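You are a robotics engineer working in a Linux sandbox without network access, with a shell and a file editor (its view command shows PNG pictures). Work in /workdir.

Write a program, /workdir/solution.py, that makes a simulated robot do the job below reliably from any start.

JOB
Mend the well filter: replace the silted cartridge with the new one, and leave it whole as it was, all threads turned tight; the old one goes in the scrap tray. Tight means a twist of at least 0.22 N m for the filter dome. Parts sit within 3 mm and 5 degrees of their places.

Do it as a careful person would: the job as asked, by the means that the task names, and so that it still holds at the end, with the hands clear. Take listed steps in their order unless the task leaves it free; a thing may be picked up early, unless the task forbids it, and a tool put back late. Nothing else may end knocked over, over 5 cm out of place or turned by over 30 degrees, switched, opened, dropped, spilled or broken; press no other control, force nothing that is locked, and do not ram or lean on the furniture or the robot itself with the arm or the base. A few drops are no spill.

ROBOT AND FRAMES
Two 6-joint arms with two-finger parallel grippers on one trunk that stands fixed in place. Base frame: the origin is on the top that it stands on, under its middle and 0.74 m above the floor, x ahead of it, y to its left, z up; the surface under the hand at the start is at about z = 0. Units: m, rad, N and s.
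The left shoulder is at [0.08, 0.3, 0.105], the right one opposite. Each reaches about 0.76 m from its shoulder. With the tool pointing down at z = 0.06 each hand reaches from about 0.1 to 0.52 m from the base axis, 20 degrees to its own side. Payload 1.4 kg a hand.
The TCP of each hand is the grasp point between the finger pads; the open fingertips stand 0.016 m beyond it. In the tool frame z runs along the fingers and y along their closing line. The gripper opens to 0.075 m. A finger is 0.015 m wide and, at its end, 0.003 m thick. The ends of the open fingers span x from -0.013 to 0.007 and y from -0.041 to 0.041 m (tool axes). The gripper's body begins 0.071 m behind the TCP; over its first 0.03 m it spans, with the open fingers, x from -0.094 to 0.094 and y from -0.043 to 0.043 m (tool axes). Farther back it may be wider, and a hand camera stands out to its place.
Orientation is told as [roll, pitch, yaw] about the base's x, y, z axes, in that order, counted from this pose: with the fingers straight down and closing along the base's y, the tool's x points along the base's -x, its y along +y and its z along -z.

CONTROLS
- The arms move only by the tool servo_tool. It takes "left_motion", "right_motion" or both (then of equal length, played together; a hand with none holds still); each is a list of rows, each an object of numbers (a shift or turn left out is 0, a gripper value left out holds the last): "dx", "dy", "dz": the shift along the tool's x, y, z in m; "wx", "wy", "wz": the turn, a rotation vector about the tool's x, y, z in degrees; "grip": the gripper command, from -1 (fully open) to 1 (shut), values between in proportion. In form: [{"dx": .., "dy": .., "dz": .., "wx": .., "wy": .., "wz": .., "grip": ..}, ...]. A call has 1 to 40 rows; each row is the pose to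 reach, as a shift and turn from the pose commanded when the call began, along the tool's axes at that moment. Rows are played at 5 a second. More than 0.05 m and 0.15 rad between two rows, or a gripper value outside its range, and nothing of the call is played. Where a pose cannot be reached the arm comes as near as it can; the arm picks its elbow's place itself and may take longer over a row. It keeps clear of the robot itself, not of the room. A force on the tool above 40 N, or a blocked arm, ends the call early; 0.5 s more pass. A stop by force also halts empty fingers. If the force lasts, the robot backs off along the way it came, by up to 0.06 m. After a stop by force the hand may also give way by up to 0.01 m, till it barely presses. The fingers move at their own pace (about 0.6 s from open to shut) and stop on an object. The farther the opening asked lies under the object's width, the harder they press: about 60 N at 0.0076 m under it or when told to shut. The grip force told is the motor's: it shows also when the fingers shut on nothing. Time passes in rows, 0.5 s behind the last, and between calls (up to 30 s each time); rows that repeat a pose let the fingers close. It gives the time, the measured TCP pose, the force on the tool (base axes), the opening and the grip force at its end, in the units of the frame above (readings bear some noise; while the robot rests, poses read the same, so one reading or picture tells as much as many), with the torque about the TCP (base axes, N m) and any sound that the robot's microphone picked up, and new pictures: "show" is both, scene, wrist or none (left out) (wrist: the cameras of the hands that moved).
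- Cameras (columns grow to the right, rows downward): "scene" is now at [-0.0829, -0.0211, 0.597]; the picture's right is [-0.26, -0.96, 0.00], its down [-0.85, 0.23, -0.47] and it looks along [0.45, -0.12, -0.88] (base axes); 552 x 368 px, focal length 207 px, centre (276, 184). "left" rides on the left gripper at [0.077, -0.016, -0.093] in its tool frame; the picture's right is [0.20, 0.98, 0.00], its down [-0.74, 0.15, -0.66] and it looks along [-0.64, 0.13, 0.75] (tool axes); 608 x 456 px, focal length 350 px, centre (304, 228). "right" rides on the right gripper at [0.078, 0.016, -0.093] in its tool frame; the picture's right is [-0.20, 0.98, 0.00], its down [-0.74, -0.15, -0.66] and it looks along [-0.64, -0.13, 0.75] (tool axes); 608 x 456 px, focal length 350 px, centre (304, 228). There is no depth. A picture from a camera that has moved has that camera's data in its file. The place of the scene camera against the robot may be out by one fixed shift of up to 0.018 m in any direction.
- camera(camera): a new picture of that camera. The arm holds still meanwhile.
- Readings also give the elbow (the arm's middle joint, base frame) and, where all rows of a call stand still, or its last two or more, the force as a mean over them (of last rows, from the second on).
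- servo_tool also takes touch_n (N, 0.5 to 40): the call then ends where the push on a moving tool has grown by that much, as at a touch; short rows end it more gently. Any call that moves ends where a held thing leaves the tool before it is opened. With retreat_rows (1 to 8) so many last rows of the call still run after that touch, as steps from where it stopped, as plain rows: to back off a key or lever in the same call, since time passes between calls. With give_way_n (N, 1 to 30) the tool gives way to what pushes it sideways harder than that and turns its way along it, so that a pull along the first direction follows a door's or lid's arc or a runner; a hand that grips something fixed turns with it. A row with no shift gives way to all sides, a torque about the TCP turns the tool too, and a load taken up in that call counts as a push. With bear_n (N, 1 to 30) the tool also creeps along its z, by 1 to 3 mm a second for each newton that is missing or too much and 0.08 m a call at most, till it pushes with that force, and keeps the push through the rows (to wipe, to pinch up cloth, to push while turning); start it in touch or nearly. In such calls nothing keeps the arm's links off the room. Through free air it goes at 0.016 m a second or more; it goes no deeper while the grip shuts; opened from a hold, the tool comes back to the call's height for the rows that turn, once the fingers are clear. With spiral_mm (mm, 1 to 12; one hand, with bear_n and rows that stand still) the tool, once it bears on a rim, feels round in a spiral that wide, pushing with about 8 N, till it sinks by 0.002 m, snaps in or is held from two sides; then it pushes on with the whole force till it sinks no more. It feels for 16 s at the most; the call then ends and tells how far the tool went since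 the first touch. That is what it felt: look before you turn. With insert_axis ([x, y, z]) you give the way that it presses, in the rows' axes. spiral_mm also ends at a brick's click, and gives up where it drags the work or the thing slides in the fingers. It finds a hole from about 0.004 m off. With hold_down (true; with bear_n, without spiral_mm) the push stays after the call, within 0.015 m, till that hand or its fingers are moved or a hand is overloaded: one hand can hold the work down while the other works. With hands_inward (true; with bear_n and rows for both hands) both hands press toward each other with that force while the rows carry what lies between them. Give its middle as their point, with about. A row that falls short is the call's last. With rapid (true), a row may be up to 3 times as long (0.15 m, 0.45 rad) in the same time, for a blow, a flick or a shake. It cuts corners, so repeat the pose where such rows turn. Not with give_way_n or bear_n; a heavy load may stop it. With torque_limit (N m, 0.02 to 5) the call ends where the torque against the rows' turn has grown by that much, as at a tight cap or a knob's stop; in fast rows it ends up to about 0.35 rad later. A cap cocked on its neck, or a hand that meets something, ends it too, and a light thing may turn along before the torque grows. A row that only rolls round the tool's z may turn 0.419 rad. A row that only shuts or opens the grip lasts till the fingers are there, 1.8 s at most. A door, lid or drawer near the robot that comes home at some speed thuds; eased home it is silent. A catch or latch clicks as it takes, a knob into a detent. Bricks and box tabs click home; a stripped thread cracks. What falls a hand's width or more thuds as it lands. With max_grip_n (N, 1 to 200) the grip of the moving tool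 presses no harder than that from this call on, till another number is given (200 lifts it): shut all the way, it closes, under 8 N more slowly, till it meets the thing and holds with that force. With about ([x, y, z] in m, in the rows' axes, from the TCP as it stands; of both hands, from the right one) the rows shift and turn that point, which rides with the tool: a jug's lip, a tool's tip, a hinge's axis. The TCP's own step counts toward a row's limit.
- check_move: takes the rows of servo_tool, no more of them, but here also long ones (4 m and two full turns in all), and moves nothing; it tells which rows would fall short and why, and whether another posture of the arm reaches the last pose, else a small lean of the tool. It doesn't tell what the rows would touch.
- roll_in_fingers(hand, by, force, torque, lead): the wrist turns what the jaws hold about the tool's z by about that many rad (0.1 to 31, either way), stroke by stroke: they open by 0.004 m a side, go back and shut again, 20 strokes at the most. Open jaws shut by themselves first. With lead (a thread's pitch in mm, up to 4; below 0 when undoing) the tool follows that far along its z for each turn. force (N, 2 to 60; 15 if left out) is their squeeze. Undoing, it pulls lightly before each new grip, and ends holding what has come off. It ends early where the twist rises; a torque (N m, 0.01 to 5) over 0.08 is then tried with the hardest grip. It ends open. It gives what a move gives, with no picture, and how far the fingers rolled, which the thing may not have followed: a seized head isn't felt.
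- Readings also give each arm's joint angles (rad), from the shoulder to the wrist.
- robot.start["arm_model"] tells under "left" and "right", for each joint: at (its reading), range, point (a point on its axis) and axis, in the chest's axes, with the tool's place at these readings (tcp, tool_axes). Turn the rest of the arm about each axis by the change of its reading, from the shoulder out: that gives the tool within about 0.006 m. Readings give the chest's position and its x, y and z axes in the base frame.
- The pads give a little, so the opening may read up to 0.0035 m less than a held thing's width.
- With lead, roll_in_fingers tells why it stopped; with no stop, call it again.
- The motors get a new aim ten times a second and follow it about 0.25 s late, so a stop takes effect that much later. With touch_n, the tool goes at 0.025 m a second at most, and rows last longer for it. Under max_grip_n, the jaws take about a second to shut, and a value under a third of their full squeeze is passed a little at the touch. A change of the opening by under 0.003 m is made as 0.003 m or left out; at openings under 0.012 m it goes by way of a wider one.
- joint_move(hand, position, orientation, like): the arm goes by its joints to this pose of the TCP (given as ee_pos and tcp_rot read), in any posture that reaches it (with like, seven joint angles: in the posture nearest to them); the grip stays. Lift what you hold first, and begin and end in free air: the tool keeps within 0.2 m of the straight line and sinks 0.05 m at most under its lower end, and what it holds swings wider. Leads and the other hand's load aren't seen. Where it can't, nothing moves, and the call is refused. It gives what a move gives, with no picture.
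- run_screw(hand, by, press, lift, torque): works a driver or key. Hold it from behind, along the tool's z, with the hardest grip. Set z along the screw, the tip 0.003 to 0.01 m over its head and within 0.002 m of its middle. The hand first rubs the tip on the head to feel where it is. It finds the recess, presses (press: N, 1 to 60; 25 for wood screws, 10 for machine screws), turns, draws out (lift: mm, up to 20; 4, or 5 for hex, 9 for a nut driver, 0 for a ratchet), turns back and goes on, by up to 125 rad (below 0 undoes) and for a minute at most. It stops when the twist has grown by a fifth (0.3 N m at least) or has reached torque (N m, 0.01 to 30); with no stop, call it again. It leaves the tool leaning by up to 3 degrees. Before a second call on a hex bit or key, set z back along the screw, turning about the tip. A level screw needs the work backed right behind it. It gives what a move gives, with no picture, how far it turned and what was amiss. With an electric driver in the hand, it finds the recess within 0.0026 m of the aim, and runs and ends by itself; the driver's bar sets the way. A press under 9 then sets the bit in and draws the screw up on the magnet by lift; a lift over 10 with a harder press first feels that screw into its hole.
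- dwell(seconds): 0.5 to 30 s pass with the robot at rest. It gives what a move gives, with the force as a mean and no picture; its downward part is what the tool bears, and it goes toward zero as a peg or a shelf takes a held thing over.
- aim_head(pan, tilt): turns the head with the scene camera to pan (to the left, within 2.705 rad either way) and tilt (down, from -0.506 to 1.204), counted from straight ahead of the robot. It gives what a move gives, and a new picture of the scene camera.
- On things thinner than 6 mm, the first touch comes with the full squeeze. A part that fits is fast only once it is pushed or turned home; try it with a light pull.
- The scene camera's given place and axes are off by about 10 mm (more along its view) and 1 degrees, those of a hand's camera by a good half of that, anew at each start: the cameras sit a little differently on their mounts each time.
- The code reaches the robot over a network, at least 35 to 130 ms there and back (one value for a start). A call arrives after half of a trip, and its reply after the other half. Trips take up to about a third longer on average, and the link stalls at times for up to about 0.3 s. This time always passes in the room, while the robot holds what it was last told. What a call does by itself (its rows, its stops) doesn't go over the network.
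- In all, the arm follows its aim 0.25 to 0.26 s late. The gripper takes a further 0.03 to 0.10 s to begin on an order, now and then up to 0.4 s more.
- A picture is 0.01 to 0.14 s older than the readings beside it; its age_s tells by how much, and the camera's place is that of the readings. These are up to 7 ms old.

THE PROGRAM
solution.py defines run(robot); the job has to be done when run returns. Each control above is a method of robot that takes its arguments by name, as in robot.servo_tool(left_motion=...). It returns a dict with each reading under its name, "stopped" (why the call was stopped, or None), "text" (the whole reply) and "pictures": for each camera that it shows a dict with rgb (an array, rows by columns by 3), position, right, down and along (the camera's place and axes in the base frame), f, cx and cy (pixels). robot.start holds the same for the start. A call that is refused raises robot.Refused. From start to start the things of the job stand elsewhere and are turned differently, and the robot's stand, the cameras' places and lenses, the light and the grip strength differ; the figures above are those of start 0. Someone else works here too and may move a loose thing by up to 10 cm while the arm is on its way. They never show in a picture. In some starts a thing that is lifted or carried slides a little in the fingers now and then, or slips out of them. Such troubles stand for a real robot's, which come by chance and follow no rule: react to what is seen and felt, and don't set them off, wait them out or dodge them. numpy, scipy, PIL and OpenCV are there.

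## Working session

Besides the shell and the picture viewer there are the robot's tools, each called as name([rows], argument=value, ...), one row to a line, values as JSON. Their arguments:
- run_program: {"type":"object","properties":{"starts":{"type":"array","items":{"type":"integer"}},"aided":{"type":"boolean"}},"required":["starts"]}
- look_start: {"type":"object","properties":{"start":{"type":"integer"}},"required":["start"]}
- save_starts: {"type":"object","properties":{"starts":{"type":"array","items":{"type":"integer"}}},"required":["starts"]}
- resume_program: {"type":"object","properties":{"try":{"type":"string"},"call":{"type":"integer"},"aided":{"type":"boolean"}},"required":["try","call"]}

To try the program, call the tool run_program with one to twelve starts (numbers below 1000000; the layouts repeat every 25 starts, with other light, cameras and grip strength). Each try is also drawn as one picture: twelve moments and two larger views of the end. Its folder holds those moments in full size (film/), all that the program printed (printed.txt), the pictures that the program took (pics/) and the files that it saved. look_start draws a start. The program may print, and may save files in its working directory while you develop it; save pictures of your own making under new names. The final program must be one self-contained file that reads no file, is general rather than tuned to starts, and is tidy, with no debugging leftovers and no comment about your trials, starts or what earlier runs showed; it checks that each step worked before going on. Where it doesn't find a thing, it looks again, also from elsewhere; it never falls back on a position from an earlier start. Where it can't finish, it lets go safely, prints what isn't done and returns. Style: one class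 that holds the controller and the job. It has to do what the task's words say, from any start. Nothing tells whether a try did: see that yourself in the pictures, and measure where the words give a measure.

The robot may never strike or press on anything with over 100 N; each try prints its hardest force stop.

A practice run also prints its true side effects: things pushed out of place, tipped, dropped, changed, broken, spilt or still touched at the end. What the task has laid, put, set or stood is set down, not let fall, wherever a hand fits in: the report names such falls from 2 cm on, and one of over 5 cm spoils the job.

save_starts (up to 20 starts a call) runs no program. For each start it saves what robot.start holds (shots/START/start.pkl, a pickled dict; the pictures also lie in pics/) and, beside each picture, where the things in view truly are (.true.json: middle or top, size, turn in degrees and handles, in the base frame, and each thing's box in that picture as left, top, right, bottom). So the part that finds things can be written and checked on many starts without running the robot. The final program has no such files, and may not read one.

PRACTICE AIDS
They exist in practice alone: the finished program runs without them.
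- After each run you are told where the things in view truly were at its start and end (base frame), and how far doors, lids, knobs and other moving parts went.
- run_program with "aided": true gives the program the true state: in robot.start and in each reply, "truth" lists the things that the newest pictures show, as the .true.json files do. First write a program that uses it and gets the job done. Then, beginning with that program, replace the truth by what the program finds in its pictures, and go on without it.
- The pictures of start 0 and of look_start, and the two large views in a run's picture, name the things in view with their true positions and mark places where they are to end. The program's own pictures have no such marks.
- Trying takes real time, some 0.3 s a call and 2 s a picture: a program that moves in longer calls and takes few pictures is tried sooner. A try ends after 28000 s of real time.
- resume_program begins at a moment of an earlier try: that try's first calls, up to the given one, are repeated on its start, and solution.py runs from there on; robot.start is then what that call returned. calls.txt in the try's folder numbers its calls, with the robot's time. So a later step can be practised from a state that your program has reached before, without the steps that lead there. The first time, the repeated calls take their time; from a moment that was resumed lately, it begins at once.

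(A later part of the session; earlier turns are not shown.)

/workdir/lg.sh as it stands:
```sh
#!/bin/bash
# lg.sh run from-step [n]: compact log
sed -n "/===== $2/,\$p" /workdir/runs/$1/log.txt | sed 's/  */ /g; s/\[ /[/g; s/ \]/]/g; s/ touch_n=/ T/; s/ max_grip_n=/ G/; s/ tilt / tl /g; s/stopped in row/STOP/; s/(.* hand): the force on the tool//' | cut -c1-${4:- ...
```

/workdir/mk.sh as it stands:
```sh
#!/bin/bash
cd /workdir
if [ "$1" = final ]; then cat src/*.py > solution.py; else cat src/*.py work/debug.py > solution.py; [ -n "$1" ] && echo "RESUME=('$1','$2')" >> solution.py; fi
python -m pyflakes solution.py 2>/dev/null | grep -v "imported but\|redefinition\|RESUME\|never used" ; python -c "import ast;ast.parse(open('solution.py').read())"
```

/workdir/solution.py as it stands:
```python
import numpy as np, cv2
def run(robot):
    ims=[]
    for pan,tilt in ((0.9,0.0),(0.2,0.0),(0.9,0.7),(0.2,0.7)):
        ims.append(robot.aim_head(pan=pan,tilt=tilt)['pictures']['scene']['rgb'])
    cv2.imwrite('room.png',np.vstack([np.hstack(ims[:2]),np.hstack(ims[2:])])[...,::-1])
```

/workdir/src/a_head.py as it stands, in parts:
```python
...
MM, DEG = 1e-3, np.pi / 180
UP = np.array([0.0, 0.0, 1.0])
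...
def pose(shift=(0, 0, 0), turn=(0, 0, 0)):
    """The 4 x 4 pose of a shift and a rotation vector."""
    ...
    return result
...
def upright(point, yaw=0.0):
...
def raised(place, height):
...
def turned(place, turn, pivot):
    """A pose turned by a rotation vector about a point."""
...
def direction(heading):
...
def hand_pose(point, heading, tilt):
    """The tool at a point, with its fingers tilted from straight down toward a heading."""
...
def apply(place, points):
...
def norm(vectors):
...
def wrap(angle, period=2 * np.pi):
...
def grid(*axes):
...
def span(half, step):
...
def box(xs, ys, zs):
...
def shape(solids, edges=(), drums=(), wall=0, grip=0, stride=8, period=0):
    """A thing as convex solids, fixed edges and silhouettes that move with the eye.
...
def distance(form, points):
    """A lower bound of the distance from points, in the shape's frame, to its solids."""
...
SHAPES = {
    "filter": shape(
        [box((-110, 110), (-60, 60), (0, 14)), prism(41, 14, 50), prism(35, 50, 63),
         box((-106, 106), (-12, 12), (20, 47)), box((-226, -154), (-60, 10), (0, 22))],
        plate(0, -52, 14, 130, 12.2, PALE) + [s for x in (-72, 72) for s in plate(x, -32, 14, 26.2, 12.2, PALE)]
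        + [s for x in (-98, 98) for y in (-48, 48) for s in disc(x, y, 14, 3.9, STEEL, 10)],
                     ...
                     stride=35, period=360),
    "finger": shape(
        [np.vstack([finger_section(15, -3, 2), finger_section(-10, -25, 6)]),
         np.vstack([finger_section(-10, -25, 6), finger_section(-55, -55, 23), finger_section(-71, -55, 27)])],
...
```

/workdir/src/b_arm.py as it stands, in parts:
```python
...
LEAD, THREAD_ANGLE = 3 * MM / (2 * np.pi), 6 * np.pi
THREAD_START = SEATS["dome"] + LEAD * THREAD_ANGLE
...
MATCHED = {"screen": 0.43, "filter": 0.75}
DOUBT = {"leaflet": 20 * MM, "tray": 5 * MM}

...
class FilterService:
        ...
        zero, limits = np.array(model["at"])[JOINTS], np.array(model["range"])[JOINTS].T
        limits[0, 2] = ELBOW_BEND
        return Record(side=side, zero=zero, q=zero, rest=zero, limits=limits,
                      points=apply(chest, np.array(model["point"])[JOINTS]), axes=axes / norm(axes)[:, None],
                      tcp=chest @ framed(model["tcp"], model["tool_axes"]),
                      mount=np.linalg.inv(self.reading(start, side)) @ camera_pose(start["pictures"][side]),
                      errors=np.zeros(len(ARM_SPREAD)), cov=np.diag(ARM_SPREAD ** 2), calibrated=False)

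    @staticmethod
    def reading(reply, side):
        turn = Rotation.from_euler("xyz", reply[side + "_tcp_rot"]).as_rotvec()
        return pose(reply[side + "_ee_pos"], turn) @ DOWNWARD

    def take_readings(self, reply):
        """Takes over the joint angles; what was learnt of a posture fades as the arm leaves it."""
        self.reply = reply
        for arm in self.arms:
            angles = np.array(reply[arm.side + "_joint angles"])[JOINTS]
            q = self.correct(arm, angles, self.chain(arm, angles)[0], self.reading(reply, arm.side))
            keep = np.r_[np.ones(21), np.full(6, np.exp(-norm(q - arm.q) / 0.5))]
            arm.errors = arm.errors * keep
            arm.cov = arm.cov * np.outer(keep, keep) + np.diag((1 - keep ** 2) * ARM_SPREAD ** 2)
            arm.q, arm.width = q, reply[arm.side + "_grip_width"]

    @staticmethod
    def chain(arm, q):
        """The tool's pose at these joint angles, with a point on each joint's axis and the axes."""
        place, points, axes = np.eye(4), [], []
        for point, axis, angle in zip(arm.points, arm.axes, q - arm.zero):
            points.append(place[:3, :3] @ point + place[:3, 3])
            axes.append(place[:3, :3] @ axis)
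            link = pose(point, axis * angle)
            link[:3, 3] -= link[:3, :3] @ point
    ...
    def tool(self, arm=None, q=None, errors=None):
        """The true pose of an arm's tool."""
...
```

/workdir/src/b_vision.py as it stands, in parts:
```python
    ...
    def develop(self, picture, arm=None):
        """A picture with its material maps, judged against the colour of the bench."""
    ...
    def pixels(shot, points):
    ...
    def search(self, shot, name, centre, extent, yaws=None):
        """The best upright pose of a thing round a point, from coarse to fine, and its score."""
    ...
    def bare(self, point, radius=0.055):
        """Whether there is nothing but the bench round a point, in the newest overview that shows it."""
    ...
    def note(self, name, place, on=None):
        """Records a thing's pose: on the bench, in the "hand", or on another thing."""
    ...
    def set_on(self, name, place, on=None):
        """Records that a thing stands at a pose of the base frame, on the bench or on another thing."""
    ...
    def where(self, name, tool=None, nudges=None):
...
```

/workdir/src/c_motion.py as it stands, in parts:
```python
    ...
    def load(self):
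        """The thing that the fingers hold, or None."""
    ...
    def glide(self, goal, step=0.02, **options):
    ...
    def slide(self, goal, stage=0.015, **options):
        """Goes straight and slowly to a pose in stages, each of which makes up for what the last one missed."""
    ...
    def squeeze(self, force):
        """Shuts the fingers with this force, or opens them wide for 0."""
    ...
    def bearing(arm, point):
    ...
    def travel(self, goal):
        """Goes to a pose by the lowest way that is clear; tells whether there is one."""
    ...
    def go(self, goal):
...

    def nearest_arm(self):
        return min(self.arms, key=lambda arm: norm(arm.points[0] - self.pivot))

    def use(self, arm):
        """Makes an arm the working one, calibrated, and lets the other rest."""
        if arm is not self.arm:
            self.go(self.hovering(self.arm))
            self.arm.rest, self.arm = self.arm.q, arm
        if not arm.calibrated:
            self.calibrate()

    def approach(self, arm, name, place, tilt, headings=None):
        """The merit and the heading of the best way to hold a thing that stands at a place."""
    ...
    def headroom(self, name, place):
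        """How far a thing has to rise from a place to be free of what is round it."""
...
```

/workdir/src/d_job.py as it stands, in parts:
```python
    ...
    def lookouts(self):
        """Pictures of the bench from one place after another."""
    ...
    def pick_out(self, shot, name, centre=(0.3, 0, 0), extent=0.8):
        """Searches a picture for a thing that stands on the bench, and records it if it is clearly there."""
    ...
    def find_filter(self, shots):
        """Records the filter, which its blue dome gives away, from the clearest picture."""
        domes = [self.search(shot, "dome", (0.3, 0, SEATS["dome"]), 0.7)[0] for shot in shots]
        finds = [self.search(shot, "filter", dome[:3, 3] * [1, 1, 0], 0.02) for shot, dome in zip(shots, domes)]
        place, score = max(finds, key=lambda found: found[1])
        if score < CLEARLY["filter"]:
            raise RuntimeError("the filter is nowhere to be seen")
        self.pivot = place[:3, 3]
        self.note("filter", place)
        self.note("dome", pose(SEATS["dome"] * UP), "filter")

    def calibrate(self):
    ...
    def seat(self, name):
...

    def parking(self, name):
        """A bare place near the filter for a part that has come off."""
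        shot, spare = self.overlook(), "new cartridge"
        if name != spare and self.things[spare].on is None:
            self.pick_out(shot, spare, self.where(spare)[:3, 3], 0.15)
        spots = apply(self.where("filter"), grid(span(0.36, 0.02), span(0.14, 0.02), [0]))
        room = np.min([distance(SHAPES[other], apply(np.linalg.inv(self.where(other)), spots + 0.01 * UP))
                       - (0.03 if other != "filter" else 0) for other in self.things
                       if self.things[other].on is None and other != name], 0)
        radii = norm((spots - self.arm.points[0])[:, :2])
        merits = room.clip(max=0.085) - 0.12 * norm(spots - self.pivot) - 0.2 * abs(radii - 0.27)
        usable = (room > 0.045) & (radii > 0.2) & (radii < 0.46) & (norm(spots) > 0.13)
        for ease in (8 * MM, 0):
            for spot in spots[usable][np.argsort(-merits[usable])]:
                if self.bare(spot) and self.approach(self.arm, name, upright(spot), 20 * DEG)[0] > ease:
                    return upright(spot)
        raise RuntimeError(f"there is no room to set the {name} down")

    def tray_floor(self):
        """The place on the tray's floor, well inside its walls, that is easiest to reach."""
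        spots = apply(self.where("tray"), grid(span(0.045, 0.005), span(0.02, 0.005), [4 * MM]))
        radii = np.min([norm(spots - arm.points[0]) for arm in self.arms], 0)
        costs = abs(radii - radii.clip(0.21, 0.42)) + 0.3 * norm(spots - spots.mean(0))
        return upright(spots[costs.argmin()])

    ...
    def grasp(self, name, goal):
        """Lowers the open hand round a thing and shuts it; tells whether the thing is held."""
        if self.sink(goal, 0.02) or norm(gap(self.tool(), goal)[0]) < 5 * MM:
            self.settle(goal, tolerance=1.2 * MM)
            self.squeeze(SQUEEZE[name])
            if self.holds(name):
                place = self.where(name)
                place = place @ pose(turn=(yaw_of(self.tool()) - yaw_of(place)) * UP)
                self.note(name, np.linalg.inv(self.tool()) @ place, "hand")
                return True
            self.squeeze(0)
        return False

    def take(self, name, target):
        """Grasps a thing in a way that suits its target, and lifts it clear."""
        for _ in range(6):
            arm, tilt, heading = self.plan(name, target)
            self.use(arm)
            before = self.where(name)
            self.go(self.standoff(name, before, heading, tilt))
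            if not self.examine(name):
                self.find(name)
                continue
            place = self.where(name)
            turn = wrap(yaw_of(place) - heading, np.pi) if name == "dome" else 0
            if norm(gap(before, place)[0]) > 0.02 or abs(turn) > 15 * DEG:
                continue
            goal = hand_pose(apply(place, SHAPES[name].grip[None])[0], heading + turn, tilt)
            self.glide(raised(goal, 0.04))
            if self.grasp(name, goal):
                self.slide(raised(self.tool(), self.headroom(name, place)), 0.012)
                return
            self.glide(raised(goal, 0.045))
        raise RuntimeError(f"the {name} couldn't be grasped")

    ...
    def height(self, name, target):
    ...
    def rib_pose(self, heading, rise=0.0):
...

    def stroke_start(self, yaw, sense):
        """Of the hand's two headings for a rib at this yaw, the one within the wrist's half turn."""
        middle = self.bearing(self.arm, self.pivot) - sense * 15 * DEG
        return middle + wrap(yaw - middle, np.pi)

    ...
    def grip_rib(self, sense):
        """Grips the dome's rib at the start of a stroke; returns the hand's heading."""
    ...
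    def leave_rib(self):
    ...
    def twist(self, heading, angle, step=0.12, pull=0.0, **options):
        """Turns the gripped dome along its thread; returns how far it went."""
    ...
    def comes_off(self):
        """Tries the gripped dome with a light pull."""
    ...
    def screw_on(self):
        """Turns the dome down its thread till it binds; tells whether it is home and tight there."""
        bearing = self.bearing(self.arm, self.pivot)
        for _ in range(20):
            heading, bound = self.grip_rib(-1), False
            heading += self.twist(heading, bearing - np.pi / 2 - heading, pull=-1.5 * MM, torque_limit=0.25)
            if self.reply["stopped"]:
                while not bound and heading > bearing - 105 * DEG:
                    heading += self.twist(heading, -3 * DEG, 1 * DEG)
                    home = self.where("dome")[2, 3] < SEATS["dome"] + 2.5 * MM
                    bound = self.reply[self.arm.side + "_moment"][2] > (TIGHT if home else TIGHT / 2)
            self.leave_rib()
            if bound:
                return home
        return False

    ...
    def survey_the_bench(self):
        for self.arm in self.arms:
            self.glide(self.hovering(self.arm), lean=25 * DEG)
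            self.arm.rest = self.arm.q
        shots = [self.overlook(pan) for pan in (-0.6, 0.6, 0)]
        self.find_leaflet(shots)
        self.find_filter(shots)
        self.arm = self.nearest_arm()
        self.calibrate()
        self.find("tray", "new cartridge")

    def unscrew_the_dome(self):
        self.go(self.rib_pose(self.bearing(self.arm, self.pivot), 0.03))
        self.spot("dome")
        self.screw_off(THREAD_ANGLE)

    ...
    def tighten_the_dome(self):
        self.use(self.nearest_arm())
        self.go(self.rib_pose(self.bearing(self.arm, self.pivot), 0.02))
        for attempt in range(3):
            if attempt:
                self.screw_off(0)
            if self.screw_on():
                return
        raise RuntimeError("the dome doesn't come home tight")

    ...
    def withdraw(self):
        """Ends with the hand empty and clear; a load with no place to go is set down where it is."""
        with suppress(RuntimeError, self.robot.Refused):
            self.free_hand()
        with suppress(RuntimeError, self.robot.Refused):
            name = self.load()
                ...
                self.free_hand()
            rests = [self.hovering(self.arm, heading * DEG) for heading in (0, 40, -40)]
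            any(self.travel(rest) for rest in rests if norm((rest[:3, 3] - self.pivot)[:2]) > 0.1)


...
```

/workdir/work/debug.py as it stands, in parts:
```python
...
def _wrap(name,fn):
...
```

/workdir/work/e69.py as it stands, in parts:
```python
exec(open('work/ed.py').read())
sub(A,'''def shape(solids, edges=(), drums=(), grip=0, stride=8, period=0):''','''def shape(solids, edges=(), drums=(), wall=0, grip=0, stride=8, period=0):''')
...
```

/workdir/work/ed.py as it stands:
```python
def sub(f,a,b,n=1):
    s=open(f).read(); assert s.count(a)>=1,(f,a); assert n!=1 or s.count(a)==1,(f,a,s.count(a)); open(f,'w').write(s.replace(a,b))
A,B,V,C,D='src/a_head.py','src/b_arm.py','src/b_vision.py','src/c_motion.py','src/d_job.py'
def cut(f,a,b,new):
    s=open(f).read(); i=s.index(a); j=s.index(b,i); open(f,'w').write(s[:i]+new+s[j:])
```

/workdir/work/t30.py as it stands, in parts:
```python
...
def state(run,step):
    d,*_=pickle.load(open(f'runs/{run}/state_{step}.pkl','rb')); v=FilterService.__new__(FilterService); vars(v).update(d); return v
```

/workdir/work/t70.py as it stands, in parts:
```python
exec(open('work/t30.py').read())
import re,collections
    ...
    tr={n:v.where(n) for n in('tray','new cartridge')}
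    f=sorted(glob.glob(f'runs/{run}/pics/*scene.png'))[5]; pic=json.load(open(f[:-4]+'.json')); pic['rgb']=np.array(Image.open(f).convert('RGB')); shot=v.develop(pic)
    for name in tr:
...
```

View /workdir/work/v_wall.png

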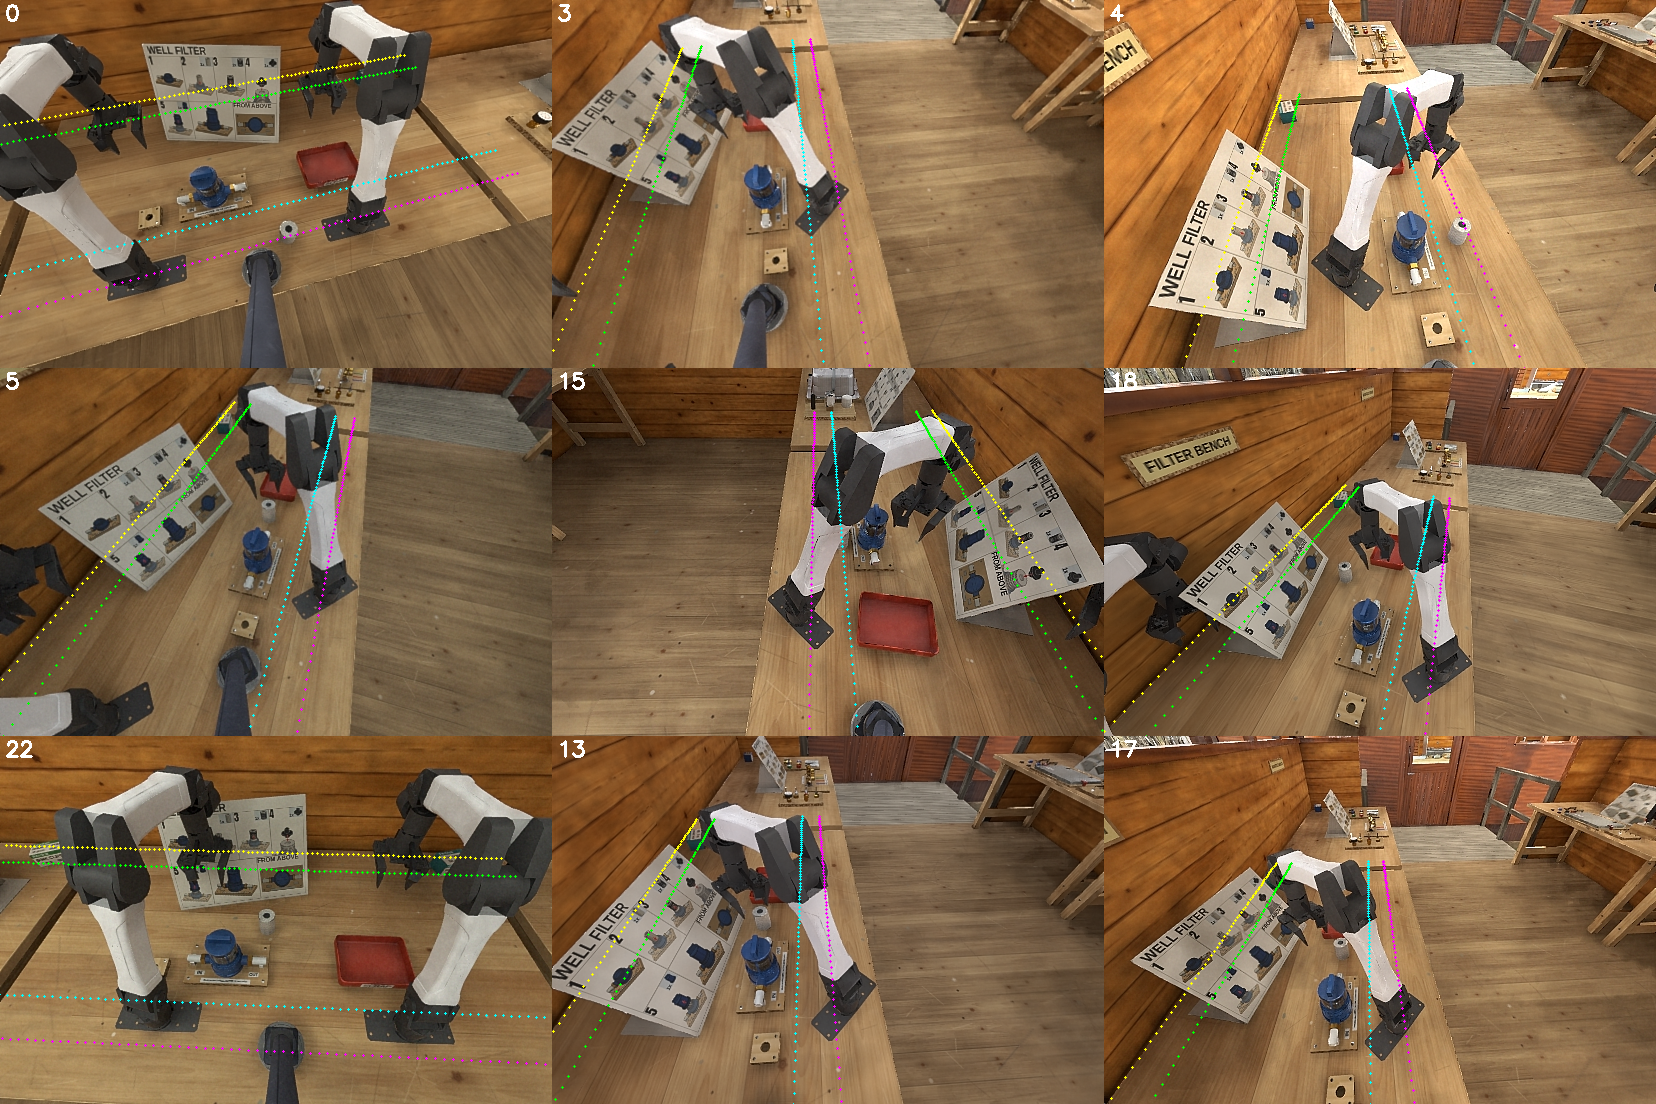

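```bash
cd /workdir && python - <<'E'
import glob,re,collections
C=collections.defaultdict(set)
for f in sorted(glob.glob('runs/0[23][0-9]_start*/log.txt')):
    if int(f[5:8])<27: continue
    for l in open(f):
        m=re.search(r' w [0-9.]+ (.*)',l)
        if not m: continue
        t=re.sub(r'<[^>]*>','',m.group(1)).strip()
        if t: C[re.sub(r'-?[0-9.]+','#',t)[:130]].add(f.split('/')[1])
for t,r in sorted(C.items(),key=lambda x:-len(x[1])): print(len(r),t,sorted(r)[-3:] if len(r)<12 else '')
E
```

```text
36 stopped in row # (right hand): the force on the tool changed by as much as was asked; the commanded pose now l 
29 stopped in row # (right hand): the torque grew by the amount asked; the commanded pose is now the measured on 
26 stopped in row # (left hand): the torque grew by the amount asked; the commanded pose is now the measured one 
9 stopped in row # (left hand): the force on the tool changed by as much as was asked; the commanded pose now li ['032_start141', '032_start147', '033_start165']
4 stopped in row # (left hand): the held thing left the tool; the commanded pose is now the measured one ['032_start125', '032_start141', '032_start146']
4 the left forearm leant on something, up to # N ['031_start103', '033_start128', '033_start142']
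3 the right tool went since the first touch: [#, #, #] ['027_start64', '028_start78', '034_start145']
2 right hand out of reach, approached as far as the arm can: row # (row #: the arm can't take that pose from thi ['027_start57', '027_start64']
2 the right tool went since the first touch: [#, #, #] stopped in row # (right hand): it sank and bears again, or is held from two s ['027_start63', '027_start66']
2 stopped in row # (right hand): the held thing left the tool; the commanded pose is now the measured one ['031_start101', '032_start127']
2 the left forearm leant on something, up to # N stopped in row # (left hand): the arm was blocked; the commanded pose is now the me ['031_start103', '033_start128']
2 stopped in row # (right hand): the arm was blocked (hand on something outside); the commanded pose is now the ['032_start127', '032_start138']
2 stopped in row # (right hand): the force on the tool passed its limit at # N (the readings are from after the ['034_start134', '034_start160']
1 stopped in row # (right hand): the force on the tool passed its limit at # N (the readings are from after th ['027_start52']
1 right hand out of reach, approached as far as the arm can: row # (row #: joint # at its end (# is at the shoul ['027_start52']
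1 the left forearm leant on something, up to # N stopped in row # (left hand): the arm was blocked (forearm on something outside); t ['028_start78']
1 stopped in row # (right hand): the torque grew by the amount asked; the commanded pose is now the measured one ['031_start102']
1 the left forearm leant on something, up to # N stopped in row # (right hand): the torque grew by the amount asked; the commanded p ['031_start103']
1 stopped in row # (right hand): the arm was blocked; the commanded pose is now the measured one ['032_start126']
1 stopped in row # (left hand): the arm was blocked (hand on something outside); the commanded pose is now the ['032_start147']
1 the left forearm leant on something, up to # N stopped in row # (right hand): the held thing left the tool; the commanded pose is  ['033_start128']
```

```bash
cd /workdir && ./lg.sh 034_start190 set_the_dome_aside 60 200; cat runs/034_start190/printed.txt
```

```text
89 ===== set_the_dome_aside
90 search new cartridge scene 0.84 [-70. 56.5 0.] 0
90 parking -> @[457.7 212.8 0.]
90 TAKE dome @[457.7 212.8 0.] [287s]
90 plan -> (left 0.384 0.102)
91 t=200 l n=8 [-29.7 -3.7 203.1] yaw 6 tl 21.6 F [6 2 4] Mz -0.1 w 0.0745 
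92 fit True {'filter': 0.87, 'dome': 0.63} tool [-0.2 0.4 0.3] moved [-0.2 -0.1 -0.4] err[-0.1 -0.2 -0.9] tl 0.2/0 dyaw -7 true 147
92 fit True {'filter': 0.88, 'dome': 0.75} tool [0. -0.1 -0.] moved [-0.1 -0. 0.1] err[-0.2 -0.1 -0.8] tl 0.2/0 dyaw 1 true 147
93 t=201 l n=2 [-0.5 -1.5 199.5] yaw 13 tl 22.4 F [-5 2 -4] Mz -0.07 w 0.0745 
93 GRASP dome @[386. 339.3 158.7] [292s]
94 t=203 l n=5 T10 [-0.4 0.2 185.7] yaw 14 tl 22.2 F [6 0 4] Mz -0.04 w 0.0745 
95 t=204 l n=5 T10 [-0.4 -0.3 173.] yaw 14 tl 22.0 F [6 0 3] Mz -0.04 w 0.0745 
96 t=206 l n=5 T10 [1.4 -0.2 159.] yaw 13 tl 22.2 F [8 0 3] Mz -0.02 w 0.0745 
97 t=207 l n=1 [-0.5 -0.2 157.1] yaw 13 tl 21.9 F [7 0 2] Mz 0.02 w 0.0745 
98 t=208 l n=2 [-0.9 -0.3 157.3] yaw 13 tl 21.8 F [0 1 -4] Mz 0.05 w 0.0745 
99 t=209 l n=2 [0.3 -0.6 160.5] yaw 13 tl 22.2 F [2 0 -1] Mz 0.03 w 0.0745 
100 t=210 l n=2 [0.2 -0. 160.2] yaw 13 tl 22.1 F [-5 0 -3] Mz 0.04 w 0.0745 
101 t=211 l n=2 [-0.1 0.5 159.7] yaw 13 tl 22.0 F [0 0 2] Mz 0.05 w 0.0745 
102 t=212 l n=4 G200 [0.4 0.7 159.] yaw 13 tl 21.9 F [-6 0 0] Mz 0.08 w 0.0124 
103 t=214 l n=4 [-0.4 0.7 168.] yaw 13 tl 21.6 F [-5 0 -5] Mz 0.06 w 0.0124 <dome err[-1.3 -0.1 -0.8] tl 0.5/0 dyaw 0 true 147>
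104 t=215 l n=4 [0.2 0.3 179.6] yaw 13 tl 21.9 F [-5 0 -5] Mz 0.0 w 0.0124 <dome err[-1.4 -0.5 -0.2] tl 0.3/0 dyaw 0 true 147>
105 t=217 l n=4 [1.2 1.1 190.3] yaw 13 tl 21.9 F [-6 -1 -6] Mz -0.04 w 0.0124 <dome err[-1.5 -0.6 -0.5] tl 0.3/0 dyaw 0 true 147>
106 t=218 l n=4 [0.3 1. 200.3] yaw 13 tl 22.1 F [-7 -1 -6] Mz 0.01 w 0.0124 <dome err[-1.2 -0.8 -0.5] tl 0.1/1 dyaw 0 true 147>
107 t=220 l n=4 [1.3 0.4 210.9] yaw 13 tl 22.0 F [-6 0 -6] Mz -0.1 w 0.0124 <dome err[-1.2 -1.4 -0.9] tl 0.2/1 dyaw 0 true 147>
108 t=221 l n=4 [-0.4 0.4 220.5] yaw 13 tl 21.8 F [-6 0 -7] Mz -0.08 w 0.0124 <dome err[-2.2 -1.4 -0.3] tl 0.3/0 dyaw 0 true 147>
109 t=223 l n=4 [0.1 1.3 230.7] yaw 13 tl 21.8 F [-7 0 -7] Mz -0.03 w 0.0124 <dome err[-1.6 -0.5 -1.2] tl 0.3/0 dyaw 0 true 147>
109 PARK dome @[457.7 212.8 0.] [319s]
109 BRING dome @[457.7 212.8 0.] [319s]
110 inhand dome 0.25 slid [-1.4 0.6 1.2] -0.6 was err[-1.6 -0.5 -1.2] tl 0.3/0 dyaw 0 true 147 now err[0.5 0.7 -1.8] tl 0.4/0 dyaw 0 true 147
111 t=227 l n=16 [70.7 -127.6 121.8] yaw -12 tl 20.9 F [9 -4 2] Mz 0.05 w 0.0124 <dome err[1.3 -0.7 0.4] tl 0.7/1 dyaw -0 true 123>
112 inhand dome 0.27 slid [0. 0. -0.5] 1.0 was err[1.3 -0.7 0.4] tl 0.7/1 dyaw -0 true 123 now err[0.3 -0.5 0.9] tl 1.6/1 dyaw -0 true 123
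112 bring -> (-0.216 shot)
112 LOWER dome @[457.7 212.8 0.] -0.216 [330s]
113 t=229 l n=2 [70.2 -125.7 115.9] yaw -12 tl 22.4 F [9 -3 0] Mz 0.05 w 0.0124 <dome err[0. 0.5 0.9] tl 0.1/1 dyaw 0 true 122>
114 t=230 l n=2 [70.8 -126.7 116.4] yaw -12 tl 22.7 F [4 -1 0] Mz -0.03 w 0.0124 <dome err[0.9 -0.6 0.4] tl 0.3/1 dyaw 0 true 122>
115 t=232 l n=4 T10 [69.6 -127. 106.7] yaw -13 tl 22.6 F [8 -2 2] Mz 0.01 w 0.0124 <dome err[0.6 -1.8 0.8] tl 0.2/1 dyaw -0 true 122>
116 t=233 l n=4 T10 [72.3 -126.4 99.5] yaw -12 tl 22.9 F [1 0 2] Mz 0.02 w 0.0124 <dome err[0.6 -0.3 -0.4] tl 0.4/1 dyaw 0 true 122>
117 t=235 l n=5 bear_n=8 [72.7 -126.5 98.] yaw -12 tl 23.4 F [-5 0 4] Mz 0.01 w 0.0124 <dome err[1.4 -0.5 -0.9] tl 1.0/1 dyaw 0 true 122>
117 bear -> 0.001
117 LET_GO dome @[457.7 212.8 0.] None [341s]
118 t=236 l n=2 [73. -125.3 94.4] yaw -12 tl 23.0 F [0 -1 -1] Mz 0.02 w 0.075 
119 t=238 l n=5 [75. -126.3 108.1] yaw -12 tl 23.4 F [-6 2 -4] Mz -0.02 w 0.075 
120 t=239 l n=5 [72.7 -125.1 119.8] yaw -12 tl 22.9 F [0 0 -3] Mz 0.0 w 0.075 
121 t=241 l n=5 [73.9 -125.5 137.7] yaw -12 tl 23.4 F [-8 2 -4] Mz -0.03 w 0.075 
122 t=242 l n=2 [45.6 -118.6 155.5] yaw -12 tl 23.2 F [7 -1 3] Mz -0.03 w 0.075 
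123 search dome hand 0.68 [72.7 -126.7 0.] -12
123 fit True {'filter': 0.68, 'dome': 0.87} tool [-0.2 0.4 -0.7] moved [1.8 -0.3 0.] err[0.5 -0.6 -0.5] tl 0.0/0 dyaw -0 true 122
123 fit True {'filter': 0.64, 'dome': 0.85} tool [0.1 -0. 0.] moved [0.1 -0. 0.] err[0.5 -0.6 -0.5] tl 0.1/0 dyaw -0 true 122
123 ===== set_the_screen_aside
124 search new cartridge scene 0.85 [-70. 56.5 0.] 0
124 FREE_HAND [350s]
125 t=245 l n=2 [44.5 -118. 154.5] yaw -12 tl 22.8 F [6 0 2] Mz -0.05 w 0.075 
126 t=246 l n=2 [45.4 -119.1 187.2] yaw -12 tl 23.7 F [-8 3 -5] Mz -0.06 w 0.075 
127 search new cartridge scene 0.86 [-70. 57.5 0.] 0
127 FREE_HAND [354s]
128 t=248 l n=2 [42.5 -118.8 186.7] yaw -12 tl 23.0 F [-7 3 -5] Mz -0.04 w 0.075 
129 t=249 l n=1 [43.9 -119.2 200.5] yaw -12 tl 23.5 F [-6 3 -6] Mz -0.06 w 0.075 
130 search new cartridge scene 0.85 [-70. 56.5 0.] 0
130 FREE_HAND [358s]
131 t=251 l n=2 [42.1 -118.5 200.1] yaw -12 tl 23.0 F [-7 3 -6] Mz -0.08 w 0.075 
Trying again, because there is no room to set the screen down.
Trying again, because there is no room to set the screen down.
Trying again, because there is no room to set the screen down.
Trying again, because there is no room to set the screen down.
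Stopped, because there is no room to set the screen down. Not done: set the screen aside, scrap the old cartridge, fit the new cartridge, refit the screen, refit the dome, tighten the dome
calls 139 real 374
```

```bash
cd /workdir && cat > work/t81.py <<'E'
exec(open('work/t30.py').read())
run,step,name=sys.argv[1:4]
v=state(run,step); n0=pickle.load(open(f'runs/{run}/state_{step}.pkl','rb'))[1]
f=sorted(g for g in glob.glob(f'runs/{run}/pics/*scene.png') if int(g.split('/')[-1][:3])>n0)[0]
pic=json.load(open(f[:-4]+'.json')); pic['rgb']=np.array(Image.open(f).convert('RGB')); shot=v.develop(pic); v.overviews.append(shot)
if name=='screen':
    v.set_on("screen", v.seat("screen"), "filter"); v.note("bung", pose(SEATS["bung"] * UP), "screen")
print({k:(t.on,np.round(v.where(k)[:3,3],3)) for k,t in v.things.items()})
self=v
spots = apply(self.where("filter"), grid(span(0.36, 0.02), span(0.2, 0.02), [0]))
room = np.min([distance(SHAPES[other], apply(np.linalg.inv(self.where(other)), spots + 0.01 * UP))
               - (0.03 if other != "filter" else 0) for other in self.things
               if self.things[other].on is None and other != name], 0)
radii = norm((spots - self.arm.points[0])[:, :2])
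usable = (room > 0.045) & (radii > 0.17) & (radii < 0.5) & (norm(spots) > 0.13)
S=3; im=cv2.resize(pic['rgb'],None,fx=S,fy=S); im[cv2.resize(shot.open,None,fx=S,fy=S)==0]//=2
for spot,r in zip(spots[usable],radii[usable]):
    b=self.bare(spot); m=self.approach(self.arm, name, upright(spot), 20 * DEG)[0]
    print(np.round(apply(np.linalg.inv(v.where('filter')),spot[None])[0,:2],2),round(r,2),b,round(m*1e3,1))
    u=v.pixels(shot,apply(np.linalg.inv(shot.given),spot[None]))[0]*S
    cv2.circle(im,u.round().astype(int),4,(0,255,0) if b and m>0 else (255,255,0) if b else (0,255,255) if m>0 else (255,0,0),-1)
cv2.imwrite('work/v_park.png',im[200:,300:1400,::-1])
E
python work/t81.py 034_start190 set_the_screen_aside screen | awk 'NR==1 || /True/ || !/inf/' | head -90
```

```text
{'leaflet': (None, array([0.567, 0.026, 0.   ])), 'filter': (None, array([0.386, 0.34 , 0.   ])), 'dome': (None, array([0.461, 0.212, 0.   ])), 'tray': (None, array([0.209, 0.107, 0.   ])), 'new cartridge': (None, array([0.316, 0.396, 0.   ])), 'screen': ('filter', array([0.386, 0.34 , 0.04 ])), 'bung': ('screen', array([0.386, 0.34 , 0.089]))}
[-0.24 -0.2 ] 0.5 False 17.9
[-0.24 -0.18] 0.5 False 17.9
[-0.24 -0.16] 0.5 False 17.9
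[-0.22 -0.2 ] 0.48 False 17.9
[-0.22 -0.18] 0.48 False 17.9
[-0.22 -0.16] 0.48 False 17.9
[-0.22 -0.14] 0.48 False 17.9
[-0.22 -0.12] 0.48 False 16.0
[-0.2 -0.2] 0.46 False 17.9
[-0.2  -0.18] 0.46 False 17.9
[-0.2  -0.16] 0.46 False 17.9
[-0.2  -0.14] 0.46 False 17.9
[-0.2  -0.12] 0.46 False 16.1
[-0.18 -0.2 ] 0.44 False 17.9
[-0.18 -0.18] 0.44 False 17.9
[-0.18 -0.16] 0.44 False 17.9
[-0.18 -0.14] 0.44 False 17.9
[-0.18 -0.12] 0.44 False 16.2
[-0.16 -0.2 ] 0.42 False 17.9
[-0.16 -0.18] 0.42 False 17.9
[-0.16 -0.16] 0.42 False 17.9
[-0.16 -0.14] 0.42 False 17.9
[-0.16 -0.12] 0.43 False 16.3
[-0.16  0.06] 0.49 False 15.9
[-0.14 -0.2 ] 0.4 False 17.9
[-0.14 -0.18] 0.4 False 17.9
[-0.14 -0.16] 0.4 False 17.9
[-0.14 -0.14] 0.4 False 16.3
[-0.14 -0.12] 0.41 False 16.3
[-0.12 -0.2 ] 0.38 False 17.9
[-0.12 -0.18] 0.38 False 17.9
[-0.12 -0.16] 0.38 False 16.3
[-0.12 -0.14] 0.38 False 16.3
[-0.12 -0.12] 0.39 False 14.8
[-0.1 -0.2] 0.36 False 17.9
[-0.1  -0.18] 0.36 False 17.9
[-0.1  -0.16] 0.36 False 16.3
[-0.1  -0.14] 0.36 False 16.3
[-0.1  -0.12] 0.37 False 14.8
[-0.1   0.12] 0.48 True 2.4
[-0.1   0.14] 0.5 True -inf
[-0.08 -0.2 ] 0.34 False 17.9
[-0.08 -0.18] 0.34 False 17.9
[-0.08 -0.16] 0.34 False 16.3
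[-0.08 -0.14] 0.34 False 16.3
[-0.08  0.12] 0.47 True 7.3
[-0.08  0.14] 0.48 True 1.2
[-0.08  0.16] 0.5 True -inf
[-0.06 -0.2 ] 0.32 False 17.9
[-0.06 -0.18] 0.32 False 17.9
[-0.04 -0.2 ] 0.3 False 17.9
[-0.04 -0.18] 0.3 False 17.9
[-0.02 -0.2 ] 0.28 False 17.9
[ 0.  -0.2] 0.26 False 17.9
[ 0.02 -0.2 ] 0.24 False 17.9
[ 0.04 -0.2 ] 0.22 False 14.8
[ 0.06 -0.2 ] 0.2 False 12.7
[ 0.06 -0.18] 0.2 False 14.8
[ 0.08 -0.2 ] 0.18 False 12.7
[ 0.08 -0.18] 0.18 False 12.7
[ 0.08 -0.16] 0.18 False 12.1
[0.36 0.2 ] 0.42 True 9.2
```

View /workdir/work/v_park.png

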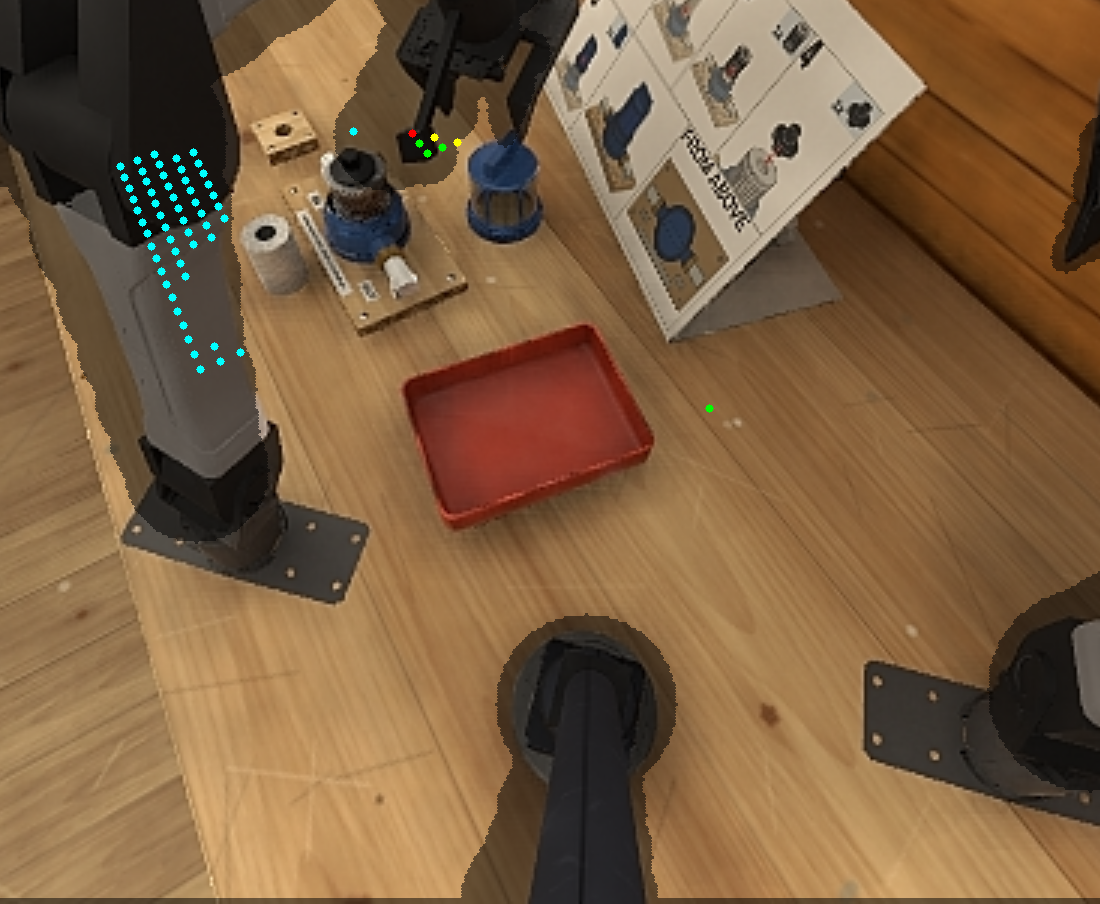

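```bash
cd /workdir && cp -r src work/src_034 && python - <<'E'
exec(open('work/ed.py').read())
# wall
sub(A,'''    "finger": shape(
''','''    "wall": shape([box((-2000, 2000), (500, 2000), (0, 1000))]),  # in the filter's frame
    "finger": shape(
''')
sub(B,'''DOUBT = {"leaflet": 20 * MM, "tray": 5 * MM}''','''DOUBT = {"leaflet": 20 * MM, "wall": 10 * MM, "tray": 5 * MM}''')
sub(D,'''        self.note("filter", place)
        self.note("dome",''','''        self.note("filter", place)
        self.note("wall", place)
        self.note("dome",''')
cut(C,'''    @staticmethod
    def hovering''','''    def nearest_arm''','''    @staticmethod
    def hovering(arm, heading, radius, height=0.21, tilt=17 * DEG):
        """A pose well above the bench."""
        return hand_pose(arm.points[0] * [1, 1, 0] + radius * direction(heading) + height * UP, heading, tilt)

    def resting(self, arm, swing=0.0):
        """A place of rest above the bench, no farther out than the hand's first place, which is clear of the room."""
        first = arm.tcp[:3, 3]
        return self.hovering(arm, self.bearing(arm, first) + swing, min(norm((first - arm.points[0])[:2]), 0.29))

    def retire(self):
        """Takes the working arm to a place of rest that is well clear of the filter."""
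        rests = [self.resting(self.arm, swing * DEG) for swing in (0, 20, -20, 45, -45)]
        if not any(self.travel(rest) for rest in rests if norm((rest[:3, 3] - self.pivot)[:2]) > 0.1):
            raise RuntimeError("there is no clear way to a place of rest")

''')
sub(C,'''            self.go(self.hovering(self.arm))
''','''            self.retire()
''')
sub(D,'''self.glide(self.hovering(self.arm), lean=25 * DEG)''','''self.glide(self.resting(self.arm), lean=25 * DEG)''')
sub(D,'''            rests = [self.hovering(self.arm, heading * DEG) for heading in (0, 40, -40)]
            any(self.travel(rest) for rest in rests if norm((rest[:3, 3] - self.pivot)[:2]) > 0.1)
''','''            self.retire()
''')
# parking
cut(D,'''    def parking(self, name):''','''    def tray_floor''','''    def roomy_spots(self, name):
        """Points of the bench that are clear of the other things and easy to reach, the best first."""
        spots = apply(self.where("filter"), grid(span(0.36, 0.02), span(0.16, 0.02), [0]))
        room = np.min([distance(SHAPES[other], apply(np.linalg.inv(self.where(other)), spots + 0.01 * UP))
                       - (0.03 if other != "filter" else 0) for other in self.things
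                       if self.things[other].on is None and other != name], 0)
        radii = norm((spots - self.arm.points[0])[:, :2])
        merits = room.clip(max=0.085) - 0.12 * norm(spots - self.pivot) - 0.2 * abs(radii - 0.27)
        usable = (room > 0.045) & (radii > 0.2) & (radii < 0.46) & (norm(spots) > 0.13)
        return spots[usable][np.argsort(-merits[usable])]

    def parking(self, name):
        """A place near the filter, seen to be bare, for a part that has come off."""
        spare = "new cartridge"
        for shot in self.lookouts():
            if name != spare and self.things[spare].on is None:
                self.pick_out(shot, spare, self.where(spare)[:3, 3], 0.15)
            for ease in (8 * MM, 0):
                for spot in filter(self.bare, self.roomy_spots(name)):
                    if self.approach(self.arm, name, upright(spot), 20 * DEG)[0] > ease:
                        return upright(spot)
        raise RuntimeError(f"there is no room to set the {name} down")

''')
E
grep -n "comes_off\|screw_off" src/*.py work/debug.py
```

```text
src/d_job.py:334:    def comes_off(self):
src/d_job.py:342:    def screw_off(self, engaged):
src/d_job.py:350:            free = (nearly or self.reply["stopped"]) and self.comes_off()
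src/d_job.py:388:        self.screw_off(THREAD_ANGLE)
src/d_job.py:416:                self.screw_off(0)
work/debug.py:63:for _n in 'calibrate find take park scrap insert bring lower grasp let_go free_hand screw_on screw_off scrap_place'.split(): _trace(_n)
work/debug.py:64:for _n in 'plan parking travel twist bear not_red comes_off'.split(): _trace(_n,False)
```

```bash
cd /workdir && python - <<'E'
exec(open('work/ed.py').read())
sub(D,'''    def take(self, name, target):''','''    def lift(self, name, place, on):
        """Lifts the held thing clear of its place and tells whether it came; if not, the hand leaves it there."""
        free = name != "dome" or on != "filter" or self.comes_off()
        if free and self.slide(raised(self.tool(), self.headroom(name, place) - self.height(name, place)), 0.012):
            return True
        self.slide(raised(self.tool(), -self.height(name, place)))
        self.set_on(name, place, on)
        self.squeeze(0)
        self.slide(raised(self.tool(), 0.04), 0.02)
        return False

    def take(self, name, target):''')
sub(D,'''            place = self.where(name)
            turn = wrap(''','''            place, on = self.where(name), self.things[name].on
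            turn = wrap(''')
sub(D,'''            if self.grasp(name, goal):
                self.slide(raised(self.tool(), self.headroom(name, place)), 0.012)
                return
            self.glide(raised(goal, 0.045))
        raise RuntimeError(f"the {name} couldn't be grasped")''','''            if not self.grasp(name, goal):
                self.glide(raised(goal, 0.045))
            elif self.lift(name, place, on):
                return
            elif name == "dome" and on == "filter":
                self.screw_off(np.pi)
        raise RuntimeError(f"the {name} couldn't be taken")''')
sub(D,'''    def stroke_start(self, yaw, sense):''','''    def reach_rib(self):
        """Brings the nearer hand over the dome and looks at it; returns the arm's bearing."""
        self.use(self.nearest_arm())
        bearing = self.bearing(self.arm, self.pivot)
        self.go(self.rib_pose(bearing, 0.025))
        self.spot("dome")
        return bearing

    def stroke_start(self, yaw, sense):''')
cut(D,'''    def comes_off(self):''','''        for _ in range(20):
            heading, bound''','''    def comes_off(self):
        """Tries the held dome with a light pull, and with a turn backward in case its thread has caught again."""
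        start = self.tool()
        self.glide(turned(raised(start, 6 * MM), 15 * DEG * UP, self.pivot), 1.5 * MM)
        return self.tool()[2, 3] - start[2, 3] > 3.5 * MM

    def screw_off(self, angle):
        """Undoes the dome by at least an angle, pulling it off the thread's end, till its rib points along the arm."""
        bearing, stopped = self.reach_rib(), False
        for _ in range(20):
            heading = self.grip_rib(1)
            last = bearing - heading > angle + 0.3
            stroke = max(bearing - heading, 0.1) if last else bearing + np.pi / 2 - heading
            angle -= self.twist(heading, stroke, pull=(4 if stopped else 1.5) * MM, torque_limit=0.8)
            stopped = self.reply["stopped"]
            self.leave_rib()
            if last and not stopped:
                return
        raise RuntimeError("the dome doesn't come off its thread")

    def screw_on(self):
        """Turns the dome down its thread till it binds; tells whether it is home and tight there."""
        bearing = self.reach_rib()
''')
sub(D,'''        self.go(self.rib_pose(self.bearing(self.arm, self.pivot), 0.03))
        self.spot("dome")
        self.screw_off(THREAD_ANGLE)''','''        self.screw_off(THREAD_ANGLE)''')
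sub(D,'''        self.use(self.nearest_arm())
        self.go(self.rib_pose(self.bearing(self.arm, self.pivot), 0.02))
        for attempt in range(3):
            if attempt:
                self.screw_off(0)
''','''        for attempt in range(3):
            if attempt:
                self.screw_off((THREAD_START - self.where("dome")[2, 3]) / LEAD + np.pi)
''')
sub('work/debug.py',"grasp let_go","grasp lift let_go")
E
./mk.sh 034_start134 set_the_dome_aside; cat >> solution.py <<'E'
_wrap('set_the_screen_aside',lambda old,v:1/0)
E
grep -n "^78 \|^79 \|^82 \|=====" runs/034_start160/log.txt | head
```

```text
1:0 ===== survey_the_bench
35:22 ===== unscrew_the_dome
106:78   t=170 r n=15 torque_limit=0.6 [ -2.   -0.1 161.5] yaw 18 tilt 0.7 F [-4 -2 -3] Mz -0.03 w 0.0123 
107:78 twist -> 1.568
108:79   t=171 r n=4 [ -0.6   0.5 166.6] yaw 19 tilt 1.1 F [6 2 3] Mz -0.03 w 0.0123 
112:82   t=174 r n=1 [ -3.6  -0.  172.8] yaw 18 tilt 1.8 F [2 0 0] Mz 0.05 w 0.075 
113:82 ===== set_the_dome_aside
```

resume_program(try="034_start134", call=90, aided=true)

```text
start 134: the program ran to its end; ended at 230 s after 30 calls; force stops 0; side effects: none; picture: runs/037_start134/film.png
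truly, at the start (base frame, m): new cartridge middle [0.445, -0.256, 0.035], turned 63.0 degrees; wire screen middle [0.247, -0.177, 0.071], turned -45.0 degrees; filter dome middle [0.247, -0.177, 0.102], turned -45.0 degrees; scrap tray middle [0.537, -0.438, 0.018], turned -45.0 degrees; leaflet middle [0.534, -0.073, 0.133], turned -58.0 degrees
truly, at the end (base frame, m): new cartridge middle [0.445, -0.256, 0.035], turned 63.0 degrees; wire screen middle [0.247, -0.177, 0.071], turned -45.0 degrees; sealing bung middle [0.247, -0.177, 0.106], turned -45.0 degrees; filter dome middle [0.272, -0.403, 0.049], turned -26.0 degrees; scrap top [0.537, -0.438, 0.004], turned -45.0 degrees; scrap tray middle [0.537, -0.438, 0.018], turned -45.0 degrees; leaflet middle [0.534, -0.073, 0.133], turned -58.0 degrees
Traceback (most recent call last):
  File "solution.py", line 1498, in run
    v.work()
    ~~~~~~^^
  File "solution.py", line 1390, in work
    steps[0]()
    ~~~~~~~~^^
  File "solution.py", line 1431, in <lambda>
    old=getattr(FilterService,name); f=lambda self,*a,**k:fn(old,self,*a,**k); f.__name__=name; setattr(FilterService,name,f)
                                                          ~~^^^^^^^^^^^^^^^^^
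  File "solution.py", line 1504, in <lambda>
    _wrap('set_the_screen_aside',lambda old,v:1/0)
                                              ~^~
ZeroDivisionError: division by zero

calls 120 real 237
```

```bash
cd /workdir && ./lg.sh 037_start134 set_the_dome_aside 26 170; ./mk.sh 034_start160 set_the_dome_aside; cat >> solution.py <<'E'
_wrap('set_the_screen_aside',lambda old,v:1/0)
E
```

```text
90 ===== set_the_dome_aside
91 search new cartridge scene 0.13 [128. -62. 0.] 0
91 parking -> @[276.2 -401. 0.]
91 TAKE dome @[276.2 -401. 0.] [181s]
91 plan -> (right 0.332 0.572)
92 t=191 r n=9 [-24.8 -15.9 204.8] yaw 33 tl 18.8 F [3 0 4] Mz 0.08 w 0.075 
93 fit True {'filter': 0.91, 'dome': 0.64} tool [0.2 -0.3 -0.1] moved [0.4 0. -0.2] err[0.2 -0.1 -0.7] tl 0.3/0 dyaw 3 true 74
93 fit True {'filter': 0.93, 'dome': 0.77} tool [-0. -0.1 -0.1] moved [-0.1 -0. 0.] err[0.1 -0.1 -0.6] tl 0.3/0 dyaw 1 true 74
94 t=192 r n=2 [-1.7 -1.3 198.4] yaw 30 tl 19.0 F [-3 -1 -3] Mz 0.11 w 0.075 
94 GRASP dome @[246. -175.3 158.9] [186s]
95 t=194 r n=7 T10 [0.5 0.5 178.3] yaw 30 tl 19.0 F [3 2 2] Mz 0.08 w 0.075 
96 t=196 r n=7 T10 [-0.7 -1.1 160.] yaw 29 tl 19.0 F [4 2 4] Mz 0.04 w 0.075 
97 t=197 r n=1 [0.2 0. 158.9] yaw 30 tl 19.1 F [-1 -3 0] Mz -0.03 w 0.075 
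98 t=199 r n=4 G200 [0.6 -0.3 158.2] yaw 31 tl 18.9 F [-2 0 1] Mz -0.07 w 0.0126 
98 LIFT dome @[246.3 -175. 61.9] filter [192s]
99 t=200 r n=5 [1.3 0.1 164.4] yaw 45 tl 19.1 F [-4 -1 -5] Mz -0.05 w 0.0126 <dome err[-0.9 -0.9 -0.4] tl 0.5/1 dyaw 1 true 89>
99 comes_off -> True
100 t=202 r n=4 [0.1 0.6 175.6] yaw 46 tl 19.2 F [-3 -2 -5] Mz -0.05 w 0.0126 <dome err[-2. 0.6 -0.3] tl 0.6/1 dyaw 0 true 90>
101 t=203 r n=4 [0.7 1.1 186.2] yaw 45 tl 19.1 F [-2 -3 -6] Mz 0.02 w 0.0126 <dome err[-1.8 0.4 -0.7] tl 0.5/0 dyaw 1 true 89>
102 t=204 r n=4 [2.4 -1.1 197.2] yaw 45 tl 18.9 F [-2 -3 -6] Mz 0.1 w 0.0126 <dome err[-1.7 -0.5 -0.6] tl 0.7/1 dyaw 1 true 89>
103 t=206 r n=4 [1.7 0. 207.8] yaw 45 tl 19.0 F [-4 -2 -6] Mz 0.03 w 0.0126 <dome err[-1.8 -0. -1.] tl 0.3/0 dyaw 0 true 89>
104 t=207 r n=4 [0.7 1.6 219.8] yaw 45 tl 19.2 F [-2 -1 -6] Mz 0.06 w 0.0126 <dome err[-2.6 -0.2 -1.1] tl 0.6/1 dyaw 1 true 89>
105 t=209 r n=4 [1.7 0.2 230.2] yaw 46 tl 19.2 F [-3 -2 -6] Mz -0.05 w 0.0126 <dome err[-1.5 -0.8 -0.7] tl 0.6/1 dyaw 0 true 90>
105 PARK dome @[276.2 -401. 0.] [208s]
105 BRING dome @[276.2 -401. 0.] [208s]
106 inhand dome 0.24 slid [-1.2 -0.4 0.3] 1.0 was err[-1.5 -0.8 -0.7] tl 0.6/1 dyaw 0 true 90 now err[-0.9 -0.8 -0.5] tl 0.5/1 dyaw 0 true 90
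```

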